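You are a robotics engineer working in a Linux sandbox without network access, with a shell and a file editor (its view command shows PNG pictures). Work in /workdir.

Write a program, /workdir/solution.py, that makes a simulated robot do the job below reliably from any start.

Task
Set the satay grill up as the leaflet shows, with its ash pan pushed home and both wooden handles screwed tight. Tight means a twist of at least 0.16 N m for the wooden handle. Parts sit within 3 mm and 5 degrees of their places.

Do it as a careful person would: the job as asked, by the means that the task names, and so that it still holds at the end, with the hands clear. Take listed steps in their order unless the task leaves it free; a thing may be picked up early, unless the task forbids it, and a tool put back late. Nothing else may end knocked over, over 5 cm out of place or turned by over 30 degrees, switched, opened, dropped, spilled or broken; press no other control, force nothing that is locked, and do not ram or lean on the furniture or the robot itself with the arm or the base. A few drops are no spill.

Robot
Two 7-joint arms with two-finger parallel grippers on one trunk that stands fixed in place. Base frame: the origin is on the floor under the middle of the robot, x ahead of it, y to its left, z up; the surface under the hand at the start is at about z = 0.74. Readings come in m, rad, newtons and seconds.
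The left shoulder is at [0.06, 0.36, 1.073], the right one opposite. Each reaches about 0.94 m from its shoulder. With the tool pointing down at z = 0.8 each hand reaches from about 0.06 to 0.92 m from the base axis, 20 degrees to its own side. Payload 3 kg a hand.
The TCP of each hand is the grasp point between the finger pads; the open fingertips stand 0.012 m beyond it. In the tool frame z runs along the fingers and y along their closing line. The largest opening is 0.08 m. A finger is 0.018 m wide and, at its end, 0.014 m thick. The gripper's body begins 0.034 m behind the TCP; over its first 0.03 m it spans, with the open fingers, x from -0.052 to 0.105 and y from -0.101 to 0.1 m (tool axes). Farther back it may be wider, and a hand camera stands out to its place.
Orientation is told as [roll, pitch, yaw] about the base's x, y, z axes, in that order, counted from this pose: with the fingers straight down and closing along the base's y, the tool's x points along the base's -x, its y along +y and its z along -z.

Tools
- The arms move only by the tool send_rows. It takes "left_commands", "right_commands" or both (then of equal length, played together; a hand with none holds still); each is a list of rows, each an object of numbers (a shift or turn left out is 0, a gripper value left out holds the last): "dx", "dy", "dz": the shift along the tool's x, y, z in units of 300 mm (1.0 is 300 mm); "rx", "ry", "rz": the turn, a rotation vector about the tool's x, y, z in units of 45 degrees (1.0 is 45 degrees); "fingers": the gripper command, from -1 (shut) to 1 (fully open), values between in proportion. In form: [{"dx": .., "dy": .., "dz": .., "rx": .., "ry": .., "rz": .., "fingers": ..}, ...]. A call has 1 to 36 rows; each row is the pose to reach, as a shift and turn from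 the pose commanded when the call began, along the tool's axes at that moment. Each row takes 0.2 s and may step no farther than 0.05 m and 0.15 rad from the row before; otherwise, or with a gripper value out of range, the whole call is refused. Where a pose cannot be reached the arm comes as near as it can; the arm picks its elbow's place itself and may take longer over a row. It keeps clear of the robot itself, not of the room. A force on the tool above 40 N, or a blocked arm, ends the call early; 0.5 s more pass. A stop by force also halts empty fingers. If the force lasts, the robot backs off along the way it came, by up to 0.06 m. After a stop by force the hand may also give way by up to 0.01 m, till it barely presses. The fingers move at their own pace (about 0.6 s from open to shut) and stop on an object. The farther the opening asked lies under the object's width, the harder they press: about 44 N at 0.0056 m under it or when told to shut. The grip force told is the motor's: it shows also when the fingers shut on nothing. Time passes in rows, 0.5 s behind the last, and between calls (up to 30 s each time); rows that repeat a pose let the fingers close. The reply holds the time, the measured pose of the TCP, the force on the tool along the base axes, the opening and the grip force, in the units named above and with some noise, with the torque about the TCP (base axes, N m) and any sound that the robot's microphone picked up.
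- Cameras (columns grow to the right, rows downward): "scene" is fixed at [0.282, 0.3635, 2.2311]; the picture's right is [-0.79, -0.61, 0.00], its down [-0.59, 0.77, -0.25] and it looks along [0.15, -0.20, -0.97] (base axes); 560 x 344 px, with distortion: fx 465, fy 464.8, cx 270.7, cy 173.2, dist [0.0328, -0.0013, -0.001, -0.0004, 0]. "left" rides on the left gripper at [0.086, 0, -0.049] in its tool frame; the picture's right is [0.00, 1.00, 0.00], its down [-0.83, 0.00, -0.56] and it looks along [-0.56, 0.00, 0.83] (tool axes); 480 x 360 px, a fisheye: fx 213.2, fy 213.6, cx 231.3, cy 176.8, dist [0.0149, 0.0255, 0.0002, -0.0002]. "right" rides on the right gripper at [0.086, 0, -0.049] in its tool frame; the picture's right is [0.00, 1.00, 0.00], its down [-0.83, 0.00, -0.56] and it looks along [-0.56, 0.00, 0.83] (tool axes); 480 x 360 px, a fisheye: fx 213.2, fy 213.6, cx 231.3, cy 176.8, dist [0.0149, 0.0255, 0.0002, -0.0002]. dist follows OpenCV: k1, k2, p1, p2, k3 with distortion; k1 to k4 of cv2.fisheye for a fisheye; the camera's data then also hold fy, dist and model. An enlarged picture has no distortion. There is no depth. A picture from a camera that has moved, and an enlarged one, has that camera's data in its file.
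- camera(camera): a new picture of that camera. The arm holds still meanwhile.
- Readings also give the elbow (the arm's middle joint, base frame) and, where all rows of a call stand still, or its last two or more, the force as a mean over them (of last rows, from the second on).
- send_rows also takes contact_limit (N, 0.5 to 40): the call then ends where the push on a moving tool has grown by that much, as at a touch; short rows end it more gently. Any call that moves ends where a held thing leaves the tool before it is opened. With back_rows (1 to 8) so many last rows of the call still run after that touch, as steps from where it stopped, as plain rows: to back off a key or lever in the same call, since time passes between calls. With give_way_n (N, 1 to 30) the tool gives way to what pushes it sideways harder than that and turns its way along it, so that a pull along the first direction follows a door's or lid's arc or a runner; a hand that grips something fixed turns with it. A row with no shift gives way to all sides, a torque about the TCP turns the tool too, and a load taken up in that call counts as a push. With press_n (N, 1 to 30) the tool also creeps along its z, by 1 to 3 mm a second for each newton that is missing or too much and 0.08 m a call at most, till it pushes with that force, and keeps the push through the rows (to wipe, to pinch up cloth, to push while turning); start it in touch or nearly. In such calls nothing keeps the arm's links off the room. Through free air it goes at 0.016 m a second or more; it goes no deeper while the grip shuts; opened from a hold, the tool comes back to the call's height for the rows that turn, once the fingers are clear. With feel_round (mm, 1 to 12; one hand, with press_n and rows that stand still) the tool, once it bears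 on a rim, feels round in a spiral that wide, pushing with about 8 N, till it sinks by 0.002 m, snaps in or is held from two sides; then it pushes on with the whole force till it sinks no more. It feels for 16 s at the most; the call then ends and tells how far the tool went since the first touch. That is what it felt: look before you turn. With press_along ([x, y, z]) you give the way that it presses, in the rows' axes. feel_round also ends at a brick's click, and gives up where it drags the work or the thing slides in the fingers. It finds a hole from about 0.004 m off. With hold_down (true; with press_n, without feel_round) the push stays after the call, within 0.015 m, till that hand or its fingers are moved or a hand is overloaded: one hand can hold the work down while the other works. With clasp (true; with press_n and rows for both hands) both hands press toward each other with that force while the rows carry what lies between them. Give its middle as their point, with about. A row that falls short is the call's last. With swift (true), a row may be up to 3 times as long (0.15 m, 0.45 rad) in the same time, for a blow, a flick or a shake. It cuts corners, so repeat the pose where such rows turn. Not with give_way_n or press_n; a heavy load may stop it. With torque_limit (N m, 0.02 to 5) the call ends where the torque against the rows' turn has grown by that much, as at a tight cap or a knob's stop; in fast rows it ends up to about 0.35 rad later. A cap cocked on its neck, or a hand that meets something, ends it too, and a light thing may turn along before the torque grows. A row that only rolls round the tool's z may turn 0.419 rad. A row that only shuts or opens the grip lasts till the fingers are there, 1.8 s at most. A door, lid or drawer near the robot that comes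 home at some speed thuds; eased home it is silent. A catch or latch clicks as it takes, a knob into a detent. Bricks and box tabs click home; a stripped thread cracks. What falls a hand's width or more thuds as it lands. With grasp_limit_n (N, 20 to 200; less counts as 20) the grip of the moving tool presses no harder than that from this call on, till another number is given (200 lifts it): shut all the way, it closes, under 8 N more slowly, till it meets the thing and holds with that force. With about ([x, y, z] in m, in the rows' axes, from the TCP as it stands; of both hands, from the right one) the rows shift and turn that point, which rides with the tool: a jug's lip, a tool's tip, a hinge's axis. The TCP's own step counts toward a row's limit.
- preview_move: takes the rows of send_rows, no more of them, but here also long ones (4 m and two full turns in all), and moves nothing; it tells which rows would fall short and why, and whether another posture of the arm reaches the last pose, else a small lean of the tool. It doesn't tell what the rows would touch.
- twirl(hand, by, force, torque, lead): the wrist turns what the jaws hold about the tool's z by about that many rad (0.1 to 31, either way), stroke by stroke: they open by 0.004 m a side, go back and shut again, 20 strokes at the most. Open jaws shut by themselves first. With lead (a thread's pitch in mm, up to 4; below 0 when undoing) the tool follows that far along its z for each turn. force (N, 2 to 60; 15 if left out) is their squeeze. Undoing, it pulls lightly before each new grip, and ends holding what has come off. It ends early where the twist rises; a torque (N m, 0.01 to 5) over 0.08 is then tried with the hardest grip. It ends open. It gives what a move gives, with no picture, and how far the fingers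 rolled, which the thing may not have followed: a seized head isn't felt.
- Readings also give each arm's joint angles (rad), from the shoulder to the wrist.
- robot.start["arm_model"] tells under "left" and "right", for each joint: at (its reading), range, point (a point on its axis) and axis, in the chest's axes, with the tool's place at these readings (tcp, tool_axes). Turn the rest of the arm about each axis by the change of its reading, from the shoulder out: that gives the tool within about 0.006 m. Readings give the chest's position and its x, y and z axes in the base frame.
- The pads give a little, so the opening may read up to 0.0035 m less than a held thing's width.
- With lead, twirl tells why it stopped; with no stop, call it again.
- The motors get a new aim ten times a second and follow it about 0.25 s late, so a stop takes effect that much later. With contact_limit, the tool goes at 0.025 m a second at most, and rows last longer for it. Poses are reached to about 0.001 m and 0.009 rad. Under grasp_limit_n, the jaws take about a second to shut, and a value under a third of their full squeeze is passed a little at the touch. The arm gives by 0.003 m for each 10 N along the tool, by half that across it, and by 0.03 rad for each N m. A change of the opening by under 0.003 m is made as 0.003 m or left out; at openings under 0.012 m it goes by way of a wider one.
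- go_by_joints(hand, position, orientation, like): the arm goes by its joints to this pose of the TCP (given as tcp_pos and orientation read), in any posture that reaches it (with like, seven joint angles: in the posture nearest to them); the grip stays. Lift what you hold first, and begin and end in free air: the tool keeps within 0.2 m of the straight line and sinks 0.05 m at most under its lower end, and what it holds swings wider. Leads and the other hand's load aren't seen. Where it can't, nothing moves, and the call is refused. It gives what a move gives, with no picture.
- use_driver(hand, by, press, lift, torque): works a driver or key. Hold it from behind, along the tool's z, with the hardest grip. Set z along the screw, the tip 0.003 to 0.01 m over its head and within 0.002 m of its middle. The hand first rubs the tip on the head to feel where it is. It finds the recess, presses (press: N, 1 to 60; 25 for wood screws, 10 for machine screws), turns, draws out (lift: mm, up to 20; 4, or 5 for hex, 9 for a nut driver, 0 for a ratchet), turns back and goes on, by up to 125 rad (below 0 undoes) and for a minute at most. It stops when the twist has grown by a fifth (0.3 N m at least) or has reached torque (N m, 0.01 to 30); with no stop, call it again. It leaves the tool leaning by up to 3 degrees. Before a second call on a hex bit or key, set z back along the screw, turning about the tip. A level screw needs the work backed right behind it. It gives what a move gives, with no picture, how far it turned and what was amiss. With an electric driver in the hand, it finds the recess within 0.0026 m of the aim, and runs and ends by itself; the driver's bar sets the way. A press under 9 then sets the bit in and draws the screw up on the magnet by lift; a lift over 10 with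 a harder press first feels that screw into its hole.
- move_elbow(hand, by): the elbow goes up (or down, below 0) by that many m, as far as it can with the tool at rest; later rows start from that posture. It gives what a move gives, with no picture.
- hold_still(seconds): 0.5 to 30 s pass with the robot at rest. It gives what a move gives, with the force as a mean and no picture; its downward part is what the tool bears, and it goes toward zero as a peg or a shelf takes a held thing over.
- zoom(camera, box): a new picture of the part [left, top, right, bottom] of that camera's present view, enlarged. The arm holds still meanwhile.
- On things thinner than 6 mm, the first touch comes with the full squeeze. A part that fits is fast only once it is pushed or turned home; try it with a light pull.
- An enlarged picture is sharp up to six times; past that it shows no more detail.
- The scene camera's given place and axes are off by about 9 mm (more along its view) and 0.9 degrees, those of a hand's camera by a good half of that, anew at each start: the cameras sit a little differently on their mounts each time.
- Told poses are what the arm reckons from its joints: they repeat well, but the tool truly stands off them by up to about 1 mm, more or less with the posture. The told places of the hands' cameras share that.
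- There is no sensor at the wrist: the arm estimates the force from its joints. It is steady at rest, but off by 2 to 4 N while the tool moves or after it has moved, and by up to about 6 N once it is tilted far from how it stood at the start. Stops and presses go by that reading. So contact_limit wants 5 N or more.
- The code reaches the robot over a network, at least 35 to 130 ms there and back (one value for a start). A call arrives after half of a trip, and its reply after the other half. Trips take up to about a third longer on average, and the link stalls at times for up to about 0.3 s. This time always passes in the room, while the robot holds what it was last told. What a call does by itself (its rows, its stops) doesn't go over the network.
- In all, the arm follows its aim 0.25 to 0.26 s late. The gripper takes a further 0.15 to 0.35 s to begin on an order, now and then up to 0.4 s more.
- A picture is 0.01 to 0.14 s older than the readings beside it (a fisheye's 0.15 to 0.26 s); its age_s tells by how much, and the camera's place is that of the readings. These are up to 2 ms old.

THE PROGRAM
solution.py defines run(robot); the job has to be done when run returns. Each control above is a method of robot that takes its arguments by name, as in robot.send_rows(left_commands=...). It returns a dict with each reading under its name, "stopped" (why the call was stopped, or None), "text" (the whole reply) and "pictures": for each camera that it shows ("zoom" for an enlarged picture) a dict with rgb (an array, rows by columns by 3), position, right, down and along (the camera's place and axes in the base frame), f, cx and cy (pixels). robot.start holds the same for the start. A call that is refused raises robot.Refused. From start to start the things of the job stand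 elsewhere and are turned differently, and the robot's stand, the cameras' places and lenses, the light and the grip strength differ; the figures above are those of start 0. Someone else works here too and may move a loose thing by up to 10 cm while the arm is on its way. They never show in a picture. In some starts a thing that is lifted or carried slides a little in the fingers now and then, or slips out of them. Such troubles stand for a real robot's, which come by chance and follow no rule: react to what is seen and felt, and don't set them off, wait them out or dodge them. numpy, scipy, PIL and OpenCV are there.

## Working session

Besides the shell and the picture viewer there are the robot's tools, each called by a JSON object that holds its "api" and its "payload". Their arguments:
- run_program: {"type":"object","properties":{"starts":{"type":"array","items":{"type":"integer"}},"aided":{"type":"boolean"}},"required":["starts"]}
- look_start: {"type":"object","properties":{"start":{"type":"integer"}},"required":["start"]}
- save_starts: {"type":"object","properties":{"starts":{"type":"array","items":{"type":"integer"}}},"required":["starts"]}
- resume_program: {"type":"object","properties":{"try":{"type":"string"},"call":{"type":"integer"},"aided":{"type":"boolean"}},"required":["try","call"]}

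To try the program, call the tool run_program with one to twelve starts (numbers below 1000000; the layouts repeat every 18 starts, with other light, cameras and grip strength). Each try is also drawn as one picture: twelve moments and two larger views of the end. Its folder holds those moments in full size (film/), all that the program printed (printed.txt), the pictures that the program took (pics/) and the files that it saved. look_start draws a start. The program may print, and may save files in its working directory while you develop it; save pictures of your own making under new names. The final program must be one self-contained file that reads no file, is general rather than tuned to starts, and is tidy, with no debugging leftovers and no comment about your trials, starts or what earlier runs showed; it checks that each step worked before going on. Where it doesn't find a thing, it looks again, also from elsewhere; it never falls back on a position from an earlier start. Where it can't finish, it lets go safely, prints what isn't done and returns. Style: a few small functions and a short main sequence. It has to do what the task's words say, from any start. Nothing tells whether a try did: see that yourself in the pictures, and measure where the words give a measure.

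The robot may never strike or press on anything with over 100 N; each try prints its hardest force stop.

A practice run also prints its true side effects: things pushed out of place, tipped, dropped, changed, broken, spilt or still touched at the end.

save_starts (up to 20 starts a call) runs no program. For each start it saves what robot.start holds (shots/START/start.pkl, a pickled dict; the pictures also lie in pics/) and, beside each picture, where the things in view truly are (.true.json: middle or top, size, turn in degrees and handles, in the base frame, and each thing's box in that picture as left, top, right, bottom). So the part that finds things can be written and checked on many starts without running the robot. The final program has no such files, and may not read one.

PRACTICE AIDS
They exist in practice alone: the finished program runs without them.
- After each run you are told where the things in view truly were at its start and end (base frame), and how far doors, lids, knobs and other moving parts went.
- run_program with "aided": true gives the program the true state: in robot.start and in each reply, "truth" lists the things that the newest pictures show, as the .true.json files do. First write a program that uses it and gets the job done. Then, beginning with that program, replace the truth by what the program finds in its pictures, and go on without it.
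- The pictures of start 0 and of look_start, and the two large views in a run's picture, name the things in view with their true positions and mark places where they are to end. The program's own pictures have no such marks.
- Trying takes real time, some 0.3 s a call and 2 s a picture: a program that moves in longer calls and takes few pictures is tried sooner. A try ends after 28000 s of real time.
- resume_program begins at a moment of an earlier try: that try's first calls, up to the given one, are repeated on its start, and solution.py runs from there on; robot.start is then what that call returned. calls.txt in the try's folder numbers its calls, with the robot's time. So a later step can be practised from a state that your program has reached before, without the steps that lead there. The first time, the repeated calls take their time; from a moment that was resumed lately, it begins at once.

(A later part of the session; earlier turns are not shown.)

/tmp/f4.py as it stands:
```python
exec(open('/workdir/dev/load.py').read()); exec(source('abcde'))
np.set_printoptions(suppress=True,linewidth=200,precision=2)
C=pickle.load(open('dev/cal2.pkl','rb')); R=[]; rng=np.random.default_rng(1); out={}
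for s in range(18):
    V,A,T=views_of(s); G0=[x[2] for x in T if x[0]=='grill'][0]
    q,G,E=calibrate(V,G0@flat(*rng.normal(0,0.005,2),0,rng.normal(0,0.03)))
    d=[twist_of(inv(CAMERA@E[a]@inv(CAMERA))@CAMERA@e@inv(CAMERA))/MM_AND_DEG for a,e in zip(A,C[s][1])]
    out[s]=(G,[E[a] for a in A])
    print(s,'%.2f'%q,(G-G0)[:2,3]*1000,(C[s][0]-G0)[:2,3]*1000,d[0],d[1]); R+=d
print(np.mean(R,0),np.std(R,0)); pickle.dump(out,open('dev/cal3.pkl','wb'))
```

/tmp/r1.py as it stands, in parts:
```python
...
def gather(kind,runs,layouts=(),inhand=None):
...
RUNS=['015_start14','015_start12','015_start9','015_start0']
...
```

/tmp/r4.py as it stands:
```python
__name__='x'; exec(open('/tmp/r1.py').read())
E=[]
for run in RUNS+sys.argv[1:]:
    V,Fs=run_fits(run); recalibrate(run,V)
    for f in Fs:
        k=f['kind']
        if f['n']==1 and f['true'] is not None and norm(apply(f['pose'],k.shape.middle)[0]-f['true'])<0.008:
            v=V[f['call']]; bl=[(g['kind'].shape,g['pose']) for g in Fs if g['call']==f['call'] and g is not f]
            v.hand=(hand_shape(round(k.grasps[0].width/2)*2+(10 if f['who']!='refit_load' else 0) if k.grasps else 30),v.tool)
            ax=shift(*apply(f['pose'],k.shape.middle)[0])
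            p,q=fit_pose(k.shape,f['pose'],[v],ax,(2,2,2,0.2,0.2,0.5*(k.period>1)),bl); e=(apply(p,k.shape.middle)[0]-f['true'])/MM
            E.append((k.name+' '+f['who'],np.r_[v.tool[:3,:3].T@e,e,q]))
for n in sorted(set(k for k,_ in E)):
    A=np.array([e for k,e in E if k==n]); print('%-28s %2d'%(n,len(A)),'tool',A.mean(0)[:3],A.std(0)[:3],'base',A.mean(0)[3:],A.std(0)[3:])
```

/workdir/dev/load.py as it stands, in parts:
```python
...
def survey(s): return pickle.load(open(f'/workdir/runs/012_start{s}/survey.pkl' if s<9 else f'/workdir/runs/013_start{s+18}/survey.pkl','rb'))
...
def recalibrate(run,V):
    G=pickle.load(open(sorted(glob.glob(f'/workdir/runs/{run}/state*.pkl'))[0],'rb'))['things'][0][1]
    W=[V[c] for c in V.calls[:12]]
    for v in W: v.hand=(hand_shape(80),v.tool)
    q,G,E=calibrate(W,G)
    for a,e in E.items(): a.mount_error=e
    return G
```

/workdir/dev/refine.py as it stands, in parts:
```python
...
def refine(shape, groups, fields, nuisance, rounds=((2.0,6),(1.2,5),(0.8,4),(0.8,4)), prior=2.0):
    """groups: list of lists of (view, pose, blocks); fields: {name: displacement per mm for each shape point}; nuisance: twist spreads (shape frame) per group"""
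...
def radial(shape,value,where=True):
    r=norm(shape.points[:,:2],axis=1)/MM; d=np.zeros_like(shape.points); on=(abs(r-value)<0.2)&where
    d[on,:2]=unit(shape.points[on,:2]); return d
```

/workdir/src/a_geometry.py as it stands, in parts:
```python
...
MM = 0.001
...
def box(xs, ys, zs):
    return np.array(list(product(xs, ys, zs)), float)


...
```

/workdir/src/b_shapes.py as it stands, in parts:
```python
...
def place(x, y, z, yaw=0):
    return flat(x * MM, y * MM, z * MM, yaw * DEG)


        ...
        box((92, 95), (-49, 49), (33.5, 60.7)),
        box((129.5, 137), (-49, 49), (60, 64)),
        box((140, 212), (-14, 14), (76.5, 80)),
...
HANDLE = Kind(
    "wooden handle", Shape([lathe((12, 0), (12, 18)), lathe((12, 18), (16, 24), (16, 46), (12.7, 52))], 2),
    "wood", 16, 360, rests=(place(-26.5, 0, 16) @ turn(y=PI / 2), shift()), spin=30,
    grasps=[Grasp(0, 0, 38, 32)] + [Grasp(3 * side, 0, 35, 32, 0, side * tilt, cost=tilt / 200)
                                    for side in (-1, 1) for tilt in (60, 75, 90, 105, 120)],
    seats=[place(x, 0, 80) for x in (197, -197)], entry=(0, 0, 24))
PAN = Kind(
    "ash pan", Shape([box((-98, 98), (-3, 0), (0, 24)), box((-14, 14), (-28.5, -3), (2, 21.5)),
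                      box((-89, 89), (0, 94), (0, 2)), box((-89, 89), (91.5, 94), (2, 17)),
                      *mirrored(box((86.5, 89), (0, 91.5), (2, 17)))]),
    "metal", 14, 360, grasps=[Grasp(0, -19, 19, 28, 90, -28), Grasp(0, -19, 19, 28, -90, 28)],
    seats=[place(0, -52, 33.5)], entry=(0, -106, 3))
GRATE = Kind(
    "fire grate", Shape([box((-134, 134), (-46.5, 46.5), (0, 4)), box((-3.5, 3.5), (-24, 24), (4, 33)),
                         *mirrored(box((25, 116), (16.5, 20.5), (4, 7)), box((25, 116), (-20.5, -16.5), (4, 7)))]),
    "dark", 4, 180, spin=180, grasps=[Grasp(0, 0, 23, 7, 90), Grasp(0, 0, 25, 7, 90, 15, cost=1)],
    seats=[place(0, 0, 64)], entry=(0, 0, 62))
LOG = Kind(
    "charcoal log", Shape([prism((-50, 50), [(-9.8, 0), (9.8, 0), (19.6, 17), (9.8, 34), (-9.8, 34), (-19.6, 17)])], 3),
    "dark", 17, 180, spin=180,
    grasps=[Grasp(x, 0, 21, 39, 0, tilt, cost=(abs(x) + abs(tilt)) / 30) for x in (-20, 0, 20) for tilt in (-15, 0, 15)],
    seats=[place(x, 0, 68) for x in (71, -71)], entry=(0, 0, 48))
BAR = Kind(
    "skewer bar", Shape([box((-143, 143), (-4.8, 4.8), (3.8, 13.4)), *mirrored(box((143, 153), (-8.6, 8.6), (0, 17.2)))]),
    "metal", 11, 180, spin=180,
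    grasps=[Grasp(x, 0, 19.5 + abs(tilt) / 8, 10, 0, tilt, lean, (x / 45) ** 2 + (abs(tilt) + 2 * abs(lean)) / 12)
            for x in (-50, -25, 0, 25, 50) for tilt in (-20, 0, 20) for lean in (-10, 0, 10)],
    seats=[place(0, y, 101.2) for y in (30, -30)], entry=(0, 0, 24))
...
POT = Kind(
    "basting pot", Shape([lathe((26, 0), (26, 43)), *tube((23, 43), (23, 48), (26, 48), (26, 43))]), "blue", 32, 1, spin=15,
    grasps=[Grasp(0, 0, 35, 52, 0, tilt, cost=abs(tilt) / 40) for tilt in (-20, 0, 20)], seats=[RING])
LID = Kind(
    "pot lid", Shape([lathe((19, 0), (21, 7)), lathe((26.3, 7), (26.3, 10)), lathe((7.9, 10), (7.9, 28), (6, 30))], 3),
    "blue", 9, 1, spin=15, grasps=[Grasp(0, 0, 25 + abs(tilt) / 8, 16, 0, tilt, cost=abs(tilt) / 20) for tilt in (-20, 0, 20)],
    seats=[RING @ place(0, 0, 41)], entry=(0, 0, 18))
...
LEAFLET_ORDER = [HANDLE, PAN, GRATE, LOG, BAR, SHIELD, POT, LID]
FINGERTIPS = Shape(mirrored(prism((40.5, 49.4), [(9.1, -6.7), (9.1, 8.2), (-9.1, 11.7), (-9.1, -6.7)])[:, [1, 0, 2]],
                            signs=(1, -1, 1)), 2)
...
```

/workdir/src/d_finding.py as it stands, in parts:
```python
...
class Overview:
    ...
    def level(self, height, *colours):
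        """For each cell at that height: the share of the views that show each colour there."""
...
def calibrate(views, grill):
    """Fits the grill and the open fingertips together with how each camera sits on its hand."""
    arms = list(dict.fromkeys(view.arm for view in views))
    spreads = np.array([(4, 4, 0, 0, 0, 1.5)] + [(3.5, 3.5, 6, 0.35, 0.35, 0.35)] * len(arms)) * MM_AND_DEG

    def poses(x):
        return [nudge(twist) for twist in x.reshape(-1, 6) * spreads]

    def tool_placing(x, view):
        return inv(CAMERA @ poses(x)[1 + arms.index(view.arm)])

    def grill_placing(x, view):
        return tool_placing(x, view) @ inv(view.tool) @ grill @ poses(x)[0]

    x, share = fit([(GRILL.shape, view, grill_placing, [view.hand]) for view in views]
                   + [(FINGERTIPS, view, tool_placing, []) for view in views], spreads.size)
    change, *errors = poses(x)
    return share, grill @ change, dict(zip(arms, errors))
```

```bash
cd /workdir && python - <<'EOF'
p='src/b_shapes.py'; s=open(p).read()
s=s.replace("[(9.1, -6.7), (9.1, 8.2), (-9.1, 11.7), (-9.1, -6.7)]","[(9.1, -5.6), (9.1, 9.3), (-9.1, 12.8), (-9.1, -5.6)]")
s=s.replace("box((129.5, 137), (-49, 49), (60, 64)),","box((129.5, 137), (-49, 49), (57, 60.7)),")
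s=s.replace("seats=[place(0, 0, 64)], entry=(0, 0, 62))","seats=[place(0, 0, 60.7)], entry=(0, 0, 65))")
s=s.replace("seats=[place(x, 0, 68) for x in (71, -71)], entry=(0, 0, 48))","seats=[place(x, 0, 64.7) for x in (71, -71)], entry=(0, 0, 51))")
open(p,'w').write(s)
p='src/d_finding.py'; s=open(p).read()
s=s.replace("[(4, 4, 0, 0, 0, 1.5)]","[(4, 4, 1, 0, 0, 1.5)]")
open(p,'w').write(s)
EOF
python /tmp/f4.py | tail -1; python /tmp/r4.py | cut -c1-130
cat > /tmp/r5.py <<'EOF'
__name__='x'; exec(open('/tmp/r1.py').read())
_rv=run_views; _c={}
def run_views(run):
    if run not in _c: _c[run]=_rv(run); recalibrate(run,_c[run][0])
    return _c[run]
N=(1.2,1.2,0.8,0.15,0.15,0.3)
def go(k,F,lay=()):
    G=gather(k,RUNS,lay); print(k.name,len(G)); X=refine(k.shape,G,F,N); print('   ',X.mean(0),X.std(0))
if __name__=='x':
    S=PAN.shape; P=S.points/MM; L=lambda *a,**k: level(S,*a,**k)
    go(PAN,dict(x98=L(0,98,True),ym3=L(1,-3),y0=L(1,0),z24=L(2,24),x14=L(0,14,True),y28=L(1,-28.5),z21=L(2,21.5),x89=L(0,89,True),x86=L(0,86.5,True),y94=L(1,94),y91=L(1,91.5),z17=L(2,17),z0=L(2,0)))
    S=BAR.shape; go(BAR,dict(y=L(1,4.8,True),z13=L(2,13.4),z3=L(2,3.8),x143=L(0,143,True),x153=L(0,153,True),y8=L(1,8.6,True),z17=L(2,17.2)),range(0,18,2))
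    S=GRATE.shape; go(GRATE,dict(x=L(0,134,True),y=L(1,46.5,True),z4=L(2,4),x3=L(0,3.5,True),y24=L(1,24,True),z33=L(2,33),x25=L(0,25,True),x116=L(0,116,True),y16=L(1,16.5,True),y20=L(1,20.5,True),z7=L(2,7)),range(0,18,3))
    S=LOG.shape; go(LOG,dict(x=L(0,50,True),y9=L(1,9.8,True),y19=L(1,19.6,True),z34=L(2,34),z17=L(2,17)))
    S=HANDLE.shape; go(HANDLE,dict(r12=radial(S,12),r16=radial(S,16),r127=radial(S,12.7),z0=L(2,0),z18=L(2,18),z24=L(2,24),z46=L(2,46),z52=L(2,52)))
    S=POT.shape; go(POT,dict(r26=radial(S,26),r23=radial(S,23),z48=L(2,48),z0=L(2,0)),range(18))
    S=LID.shape; go(LID,dict(r26=radial(S,26.3),r8=radial(S,7.9),r6=radial(S,6),z7=L(2,7),z10=L(2,10),z28=L(2,28),z30=L(2,30)),range(18))
EOF
time python /tmp/r5.py; python - <<'EOF'
import pickle
D=pickle.load(open('/workdir/runs/012_start0/survey.pkl','rb')); print({t['name']:t['size'] for v in D for t in v.get('truth') or []})
EOF
```

```text
[ 0.15  0.08 -0.91  0.01  0.06  0.02] [0.52 1.2  1.37 0.12 0.1  0.13]
ash pan check_seated          3 tool [-1.45  1.42  0.78] [1.04 1.67 1.27] base [-1.07 -1.3  -1.39  0.98] [1.16 1.57 1.28 0.  ]
ash pan refit                18 tool [-1.23  1.41 -0.04] [0.65 1.65 1.26] base [-1.07 -1.32 -0.54  0.96] [1.02 1.69 1.07 0.02]
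ash pan refit_load           23 tool [-1.48  1.06 -0.1 ] [0.61 1.67 1.13] base [-1.42 -0.96 -0.61  0.94] [0.86 1.63 1.04 0.05]
charcoal log check_seated     2 tool [ 0.8  -0.05 -0.63] [0.63 0.21 0.51] base [-0.01  0.8   0.62  0.45] [0.18 0.65 0.5  0.01]
charcoal log refit            4 tool [ 0.33  0.16 -0.1 ] [0.11 0.25 0.43] base [0.31 0.26 0.1  0.8 ] [0.08 0.19 0.43 0.04]
charcoal log refit_load       5 tool [ 0.55 -0.03 -0.8 ] [1.02 0.28 0.44] base [-0.07  0.62  0.79  0.6 ] [0.34 0.96 0.44 0.13]
fire grate check_seated       1 tool [ 0.36 -0.1   0.47] [0. 0. 0.] base [-0.36 -0.09 -0.48  0.65] [0. 0. 0. 0.]
fire grate refit              6 tool [ 0.14 -0.2   0.44] [0.46 0.21 0.13] base [ 0.18  0.3  -0.44  0.68] [0.23 0.37 0.14 0.13]
fire grate refit_load         6 tool [ 0.02 -0.57  0.31] [1.   0.37 0.33] base [ 0.75  0.08 -0.3   0.45] [0.73 0.61 0.33 0.05]
grill refit                  48 tool [ 0.16  0.62 -0.92] [0.77 1.4  0.88] base [-0.79 -0.3   0.78  0.78] [0.78 1.41 0.82 0.12]
skewer bar refit              4 tool [-2.   -0.25  1.35] [0.78 0.63 1.71] base [-1.99  0.28 -1.34  0.94] [0.79 0.62 1.71 0.03]
skewer bar refit_load         6 tool [-2.43  0.12 -2.21] [0.4  0.45 1.24] base [-0.64 -1.64  2.21  0.8 ] [1.15 1.36 1.24 0.07]
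wooden handle check_seated    8 tool [0.36 0.5  0.64] [0.57 0.72 0.94] base [-0.05  0.25 -0.64  0.75] [0.6  0.89 0.94 0.11]
wooden handle refit          32 tool [-0.2   0.35 -0.35] [0.84 1.03 0.86] base [-0.65  0.11  0.43  0.82] [0.86 0.94 0.74 0.1 ]
wooden handle refit_load     35 tool [ 0.32  0.6  -0.32] [0.59 1.47 1.21] base [-0.72 -0.15  0.09  0.84] [1.38 1.02 1.03 0.09]
ash pan 44
share 0.97 x98 +0.08(0.28) ym3 +1.15(0.14) y0 +0.45(0.13) z24 +1.60(0.26) x14 -0.07(0.06) y28 +0.84(0.24) z21 +0.84(0.33) x89 -1.92(0.19) x86 +0.58(0.19) y94 -0.87(0.15) y91 +1.63(0.15) z17 +0.06(0.23) z0 +0.00(1.00)
    [ 0.55  0.03  0.01 -0.01 -0.02  0.01] [0.94 0.5  0.97 0.04 0.04 0.07]
skewer bar 28
share 0.93 y -0.41(0.02) z13 +0.22(0.10) z3 +9.51(0.11) x143 +1.94(0.09) x153 -0.87(0.08) y8 -0.16(0.07) z17 -0.20(0.15)
    [-0.02  0.3   0.07 -0.   -0.01  0.02] [0.4  0.44 0.58 0.   0.04 0.1 ]
fire grate 19
share 0.82 x +0.37(0.06) y +0.44(0.03) z4 -1.55(0.07) x3 +0.32(0.03) y24 -0.71(0.13) z33 -0.19(0.13) x25 +0.09(0.11) x116 -0.52(0.19) y16 -1.61(0.04) y20 +0.75(0.04) z7 -1.76(0.07)
    [ 0.05 -0.07  0.56  0.02 -0.   -0.  ] [0.28 0.61 0.43 0.04 0.05 0.08]
charcoal log 11
share 0.65 x -0.17(0.12) y9 +0.03(0.04) y19 +0.44(0.10) z34 -0.24(0.11) z17 -1.67(0.33)
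    [-0.23 -0.04 -0.26  0.   -0.01  0.03] [0.2  0.07 0.37 0.01 0.03 0.05]
wooden handle 75
share 0.80 r12 +0.17(0.02) r16 +0.14(0.02) r127 +0.36(0.02) z0 -0.33(0.07) z18 +0.00(1.00) z24 +0.06(0.10) z46 -0.26(0.10) z52 -0.66(0.05)
    [-0.02  0.29 -0.02 -0.    0.    0.  ] [0.58 0.87 0.5  0.01 0.01 0.  ]
basting pot 18
share 0.90 r26 -0.67(0.03) r23 +2.31(0.04) z48 -0.92(0.13) z0 +0.93(0.22)
    [ 0.75  0.46  0.   -0.01  0.02  0.  ] [0.75 0.86 0.45 0.01 0.01 0.  ]
pot lid 18
share 0.88 r26 +0.20(0.04) r8 -0.08(0.05) r6 +1.55(0.07) z7 +2.27(0.19) z10 -0.42(0.13) z28 +1.00(0.19) z30 -0.45(0.19)
    [ 0.22  0.22  0.03  0.   -0.01 -0.  ] [0.33 0.31 0.36 0.01 0.01 0.  ]
{'satay grill': [0.424, 0.18, 0.117], 'ash pan': [0.196, 0.123, 0.024], 'fire grate': [0.268, 0.093, 0.034], 'charcoal log': [0.1, 0.039, 0.034], 'skewer bar': [0.306, 0.018, 0.018], 'wind shield': [0.25, 0.004, 0.08], 'basting pot': [0.052, 0.052, 0.048], 'basting pot lid': [0.053, 0.053, 0.03], 'wooden handle': [0.032, 0.032, 0.053], 'slotted block': [0.044, 0.16, 0.026], 'marinade basin': [0.2, 0.2, 0.081], 'grill leaflet': [0.42, 0.193, 0.265], 'satay tray': [0.3, 0.2, 0.022]}
real	0m20.824s
user	0m27.821s
sys	0m0.903s
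```

```bash
cd /workdir && ls && wc -l src/*.py dev/*.py && cat mk.sh && cat src/a_geometry.py src/b_shapes.py
```

```text
__pycache__
body.py
dev
lg.sh
lib0.py
lib1.py
mk.sh
pics
runs
shots
solution.py
src
start0
truthlib.py
   166 src/a_geometry.py
   124 src/b_shapes.py
   144 src/c_vision.py
   162 src/d_finding.py
   164 src/e_arms.py
   283 src/f_planning.py
   238 src/g_steps.py
    18 src/h_main.py
    23 dev/body_survey.py
    71 dev/dims.py
    20 dev/dims2.py
    46 dev/dims3.py
    41 dev/dims4.py
    29 dev/lay.py
    75 dev/load.py
    78 dev/log.py
    38 dev/m1.py
    14 dev/m2.py
    34 dev/refine.py
     8 dev/show0.py
    29 dev/t_col.py
    20 dev/t_ik.py
    57 dev/tri.py
  1882 total
#!/bin/bash
# mk.sh [try call] : development build;  mk.sh final : clean build
cd /workdir
if [ "$1" = final ]; then cat src/[a-h]_*.py > solution.py; exit; fi
cat src/[a-h]_*.py > solution.py
if [ -n "$1" ]; then echo "RESUME = ('$1', $2)" >> solution.py; else echo "RESUME = None" >> solution.py; fi
cat dev/log.py >> solution.py
[ -f dev/extra.py ] && cat dev/extra.py >> solution.py
python -m py_compile solution.py
"""Sets the satay grill up as its leaflet shows.

Every part is known by its shape. The hand cameras find the parts and fit these shapes to
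the edges in their pictures; a planner then picks a hand and a grasp that are in reach and
clear of everything else. Poses are 4x4 matrices in the base frame; lengths are in metres,
except in the shape tables, which are in millimetres.
"""
from dataclasses import dataclass
from functools import cache
from itertools import product

import cv2
import numpy as np
from numpy.linalg import inv, norm
from scipy.ndimage import gaussian_filter1d
from scipy.sparse.csgraph import dijkstra
from scipy.spatial import ConvexHull
from scipy.spatial.transform import Rotation

PI = np.pi
MM = 0.001
DEG = PI / 180
MM_AND_DEG = np.repeat([MM, DEG], 3)


class Trouble(Exception):
    """A step did not go as planned."""


# ---------------------------------------------------------------- poses and shapes

def shift(x=0.0, y=0.0, z=0.0):
    pose = np.eye(4)
    pose[:3, 3] = x, y, z
    return pose


def turn(x=0.0, y=0.0, z=0.0):
    pose = np.eye(4)
    pose[:3, :3] = Rotation.from_rotvec([x, y, z]).as_matrix()
    return pose


def flat(x, y, z, yaw):
    return shift(x, y, z) @ turn(z=yaw)


def nudge(twist):
    return shift(*twist[:3]) @ turn(*twist[3:])


def twist_of(pose):
    return np.r_[pose[:3, 3], Rotation.from_matrix(pose[:3, :3]).as_rotvec()]


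def yaw_of(pose):
    return np.arctan2(pose[1, 0], pose[0, 0])


def apply(pose, points):
    return points @ pose[..., :3, :3].swapaxes(-1, -2) + pose[..., None, :3, 3]


def dot(a, b):
    return (a * b).sum(-1, keepdims=True)


def unit(vectors):
    return vectors / (norm(vectors, axis=-1, keepdims=True) + 1e-9)


def gap(a, b):
    """The distance and the angle between two poses."""
    twist = twist_of(inv(a) @ b)
    return norm(twist[:3]), norm(twist[3:])


def between(a, b, count):
    """Poses at even steps on the straight way from a to b, with b as the last."""
    twist = twist_of(inv(a) @ b)
    return [a @ nudge(twist * i / count) for i in range(1, count + 1)]


def box(xs, ys, zs):
    return np.array(list(product(xs, ys, zs)), float)


def prism(xs, outline):
    return np.array([(x, y, z) for x in xs for y, z in outline], float)


def lathe(*profile, sides=range(32)):
    angles = np.array(sides) * PI / 16
    return np.array([(r * np.cos(a), r * np.sin(a), z) for r, z in profile for a in angles])


def tube(*section):
    return [lathe(*section, sides=(i, i + 1)) for i in range(32)]


def mirrored(*solids, signs=(-1, 1, 1)):
    return [*solids, *(solid * signs for solid in solids)]


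class Shape:
    """Convex solids, with sample points along their edges and all over their faces."""

    def __init__(self, solids, step=4):
        self.solids = [solid * MM for solid in solids]
        hulls = [ConvexHull(solid) for solid in self.solids]
        planes = [np.unique(hull.equations.round(7), axis=0) for hull in hulls]
        self.planes = np.vstack(planes)
        self.firsts = np.cumsum([0] + [len(p) for p in planes[:-1]])
        edges = np.array([edge for hull in hulls for edge in self.edges(hull, step * MM)])
        points, _, one, two = edges.transpose(1, 0, 2)
        bare = np.ones(len(edges), bool)
        for a, b in ((one, two), (two, one)):
            inward = a * (a * b).sum(1, keepdims=True) - b
            inward /= norm(inward, axis=1, keepdims=True)
            bare &= self.distance(points + 0.2 * MM * (inward + a / 2)) > 0
        self.points, self.tangents, self.one, self.two = edges[bare].transpose(1, 0, 2)
        skin = np.vstack([self.points] + [self.skin(hull) for hull in hulls])
        self.cloud = skin[np.unique((skin / (6 * MM)).round(), axis=0, return_index=True)[1]]
        self.middle = (skin.min(0) + skin.max(0)) / 2
        self.radius = norm(skin - self.middle, axis=1).max()

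    @staticmethod
    def edges(hull, step):
        normals = hull.equations[:, :3]
        for i, j in ((i, j) for i, others in enumerate(hull.neighbors) for j in others if i < j):
            if normals[i] @ normals[j] < 0.9999:
                a, b = hull.points[np.intersect1d(hull.simplices[i], hull.simplices[j])]
                count = max(1, round(norm(b - a) / step))
                for t in (np.arange(count) + 0.5) / count:
                    yield a + t * (b - a), (b - a) / norm(b - a), normals[i], normals[j]

    @staticmethod
    def skin(hull):
        points = [hull.points]
        for corners in hull.points[hull.simplices]:
            count = int(norm(corners - corners[[1, 2, 0]], axis=1).max() / (6 * MM)) + 1
            i, j = np.triu_indices(count + 1)
            points.append(np.c_[i, j - i, count - j] @ corners / count)
        return np.vstack(points)

    def distance(self, points):
        """How far at least each point lies outside the shape (below 0: inside)."""
        heights = points @ self.planes[:, :3].T + self.planes[:, 3]
        return np.maximum.reduceat(heights, self.firsts, axis=1).min(1)

    def hides(self, points, eye, margin=0.0):
        """Whether the shape, grown by the margin, lies between each point and the eye."""
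        here = points @ self.planes[:, :3].T + self.planes[:, 3] - margin
        rate = (eye - points) @ self.planes[:, :3].T + 1e-12
        enter = np.maximum.reduceat(np.where(rate < 0, -here / rate, 0), self.firsts, axis=1)
        leave = np.minimum.reduceat(np.where(rate > 0, -here / rate, 2), self.firsts, axis=1)
        return ((enter.clip(0) < leave) & (leave < 1)).any(1)

    def outline(self, eye):
        """The indices of the edge points that show from the eye."""
        one, two = (((eye - self.points) * n).sum(1) > 0 for n in (self.one, self.two))
        sharp = (self.one * self.two).sum(1) < 0.8
        shown = np.flatnonzero((one != two) | (one & sharp))
        lifted = self.points + 0.1 * MM * (self.one + self.two)
        return shown[~self.hides(lifted[shown], eye)]



# ---------------------------------------------------------------- the parts and the hand

DOWN = turn(y=PI)


def place(x, y, z, yaw=0):
    return flat(x * MM, y * MM, z * MM, yaw * DEG)


class Grasp:
    """The tool's pose in a thing's frame, in mm and degrees: fingers down and closing along y,
    then turned by the yaw and tilted so that the hand's camera rises. The thing is that wide
    between the fingers. With a lean they come askew, and the thing rights itself in their grip."""

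    def __init__(self, x, y, z, width, yaw=0, tilt=0, lean=0, cost=0.0):
        self.pose = place(x, y, z, yaw) @ DOWN @ turn(y=tilt * DEG)
        self.taking = self.pose @ turn(x=lean * DEG)
        self.width, self.opening, self.cost = width, max(round(width) + 9, 14), cost


@dataclass(eq=False)
class Kind:
    """A kind of thing. Lengths are in mm and angles in degrees."""
    name: str
    shape: Shape
    colour: str                 # the stuff that it shows from all sides
    height: float               # ... at this height over the table
    period: int                 # after how much of a turn on the table it looks the same
    rests: tuple = (shift(),)   # how it may rest on the table
    spin: int = 360             # after how much of a turn about its own z it can be held the same
    grasps: tuple = ()
    seats: tuple = ()           # its places in the grill's frame
    entry: tuple = (0, 0, 25)   # from where it goes straight into its place

    @property
    def spins(self):
        return np.array([turn(z=angle * DEG) for angle in range(0, 360, self.spin)])


def tooth(a, b):
    return prism((137, 140), [(a, 105), (a, 113), (a + 3, 117), (b - 3, 117), (b, 113), (b, 105)])


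# x runs along the grill, y from the ash pan's slot to the clips of the wind shield.
GRILL = Kind("grill", Shape([
    box((-140, 140), (-52, 52), (30.3, 33.5)),
    box((-137, 137), (49, 52), (33.5, 105)),
    box((-92, 92), (-52, -49), (56.3, 105)),
    *mirrored(
        box((92, 137), (-52, -49), (33.5, 105)),
        box((137, 140), (-52, 52), (33.5, 105)),
        tooth(-52, -36), tooth(-24, 24), tooth(36, 52),
        box((92, 95), (-49, 49), (33.5, 60.7)),
        box((129.5, 137), (-49, 49), (57, 60.7)),
        box((140, 212), (-14, 14), (76.5, 80)),
        lathe((4, 80), (4, 92.8), (3, 94), sides=range(0, 32, 2)) + (197, 0, 0),
        box((118, 136), (37, 50.7), (0, 30.3)),
        box((118, 136), (-50.7, -37), (0, 30.3)),
        prism((108, 130), [(57.7, 64), (60.4, 64), (60.4, 106), (57.7, 96)])),
    box((118, 140), (-60, -52), (54.2, 57.4)),
    lathe((31.1, 54.2), (31.1, 57.4)) + (138, -88, 0),
    *(wall + (138, -88, 0) for wall in tube((27, 57.4), (28.3, 72), (31.1, 72), (31.1, 57.4)))]),
    "metal", 75, 360)
RING = place(138, -88, 57.4)
HANDLE = Kind(
    "wooden handle", Shape([lathe((12, 0), (12, 18)), lathe((12, 18), (16, 24), (16, 46), (12.7, 52))], 2),
    "wood", 16, 360, rests=(place(-26.5, 0, 16) @ turn(y=PI / 2), shift()), spin=30,
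    grasps=[Grasp(0, 0, 38, 32)] + [Grasp(3 * side, 0, 35, 32, 0, side * tilt, cost=tilt / 200)
                                    for side in (-1, 1) for tilt in (60, 75, 90, 105, 120)],
    seats=[place(x, 0, 80) for x in (197, -197)], entry=(0, 0, 24))
PAN = Kind(
    "ash pan", Shape([box((-98, 98), (-3, 0), (0, 24)), box((-14, 14), (-28.5, -3), (2, 21.5)),
                      box((-89, 89), (0, 94), (0, 2)), box((-89, 89), (91.5, 94), (2, 17)),
                      *mirrored(box((86.5, 89), (0, 91.5), (2, 17)))]),
    "metal", 14, 360, grasps=[Grasp(0, -19, 19, 28, 90, -28), Grasp(0, -19, 19, 28, -90, 28)],
    seats=[place(0, -52, 33.5)], entry=(0, -106, 3))
GRATE = Kind(
    "fire grate", Shape([box((-134, 134), (-46.5, 46.5), (0, 4)), box((-3.5, 3.5), (-24, 24), (4, 33)),
                         *mirrored(box((25, 116), (16.5, 20.5), (4, 7)), box((25, 116), (-20.5, -16.5), (4, 7)))]),
    "dark", 4, 180, spin=180, grasps=[Grasp(0, 0, 23, 7, 90), Grasp(0, 0, 25, 7, 90, 15, cost=1)],
    seats=[place(0, 0, 60.7)], entry=(0, 0, 65))
LOG = Kind(
    "charcoal log", Shape([prism((-50, 50), [(-9.8, 0), (9.8, 0), (19.6, 17), (9.8, 34), (-9.8, 34), (-19.6, 17)])], 3),
    "dark", 17, 180, spin=180,
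    grasps=[Grasp(x, 0, 21, 39, 0, tilt, cost=(abs(x) + abs(tilt)) / 30) for x in (-20, 0, 20) for tilt in (-15, 0, 15)],
    seats=[place(x, 0, 64.7) for x in (71, -71)], entry=(0, 0, 51))
BAR = Kind(
    "skewer bar", Shape([box((-143, 143), (-4.8, 4.8), (3.8, 13.4)), *mirrored(box((143, 153), (-8.6, 8.6), (0, 17.2)))]),
    "metal", 11, 180, spin=180,
    grasps=[Grasp(x, 0, 19.5 + abs(tilt) / 8, 10, 0, tilt, lean, (x / 45) ** 2 + (abs(tilt) + 2 * abs(lean)) / 12)
            for x in (-50, -25, 0, 25, 50) for tilt in (-20, 0, 20) for lean in (-10, 0, 10)],
    seats=[place(0, y, 101.2) for y in (30, -30)], entry=(0, 0, 24))
SHIELD = Kind(
    "wind shield", Shape([box((-125, 125), (-1.8, 1.8), (0, 79.5))]), "metal", 60, 180, rests=(), spin=180,
    grasps=[Grasp(x, 0, 70, 3.6, 0, tilt, cost=(x / 40) ** 2 + abs(tilt) / 40)
            for x in (-50, -25, 0, 25, 50) for tilt in (-20, 0, 20)],
    seats=[place(0, 55, 64)], entry=(0, 0, 50))
POT = Kind(
    "basting pot", Shape([lathe((26, 0), (26, 43)), *tube((23, 43), (23, 48), (26, 48), (26, 43))]), "blue", 32, 1, spin=15,
    grasps=[Grasp(0, 0, 35, 52, 0, tilt, cost=abs(tilt) / 40) for tilt in (-20, 0, 20)], seats=[RING])
LID = Kind(
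    "pot lid", Shape([lathe((19, 0), (21, 7)), lathe((26.3, 7), (26.3, 10)), lathe((7.9, 10), (7.9, 28), (6, 30))], 3),
    "blue", 9, 1, spin=15, grasps=[Grasp(0, 0, 25 + abs(tilt) / 8, 16, 0, tilt, cost=abs(tilt) / 20) for tilt in (-20, 0, 20)],
    seats=[RING @ place(0, 0, 41)], entry=(0, 0, 18))
BLOCK = Kind("slotted block", Shape(mirrored(box((-80, 80), (3.5, 22), (0, 25)), signs=(1, -1, 1))), "wood", 20, 180)
LEAFLET_ORDER = [HANDLE, PAN, GRATE, LOG, BAR, SHIELD, POT, LID]
FINGERTIPS = Shape(mirrored(prism((40.5, 49.4), [(9.1, -5.6), (9.1, 9.3), (-9.1, 12.8), (-9.1, -5.6)])[:, [1, 0, 2]],
                            signs=(1, -1, 1)), 2)


@cache
def hand_shape(opening):
    """The hand in the tool's frame, for an opening in whole millimetres."""
    y = opening / 2
    finger = [box((-9.5, 9.5), (y, y + 15), (-7, 12)),
              np.vstack([box((-9.5, 9.5), (y + 8, y + 15), (-7,)), box((-11, 11), (y + 15, y + 26), (-23, -34))])]
    return Shape([
        *mirrored(*finger, signs=(1, -1, 1)),
        np.vstack([box((-20, 20), (-101, 101), (-34,)), box((-32, 32), (-104, 104), (-125,))]),
        box((-55, -28), (-18, 18), (-83, -44)),
        prism((-17, 17), [(25, -85), (25, -98), (92, -84), (110, -69), (95, -45)])[:, [1, 0, 2]],
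        lathe((50, -100), (50, -300), sides=range(0, 32, 4))], 8)
```

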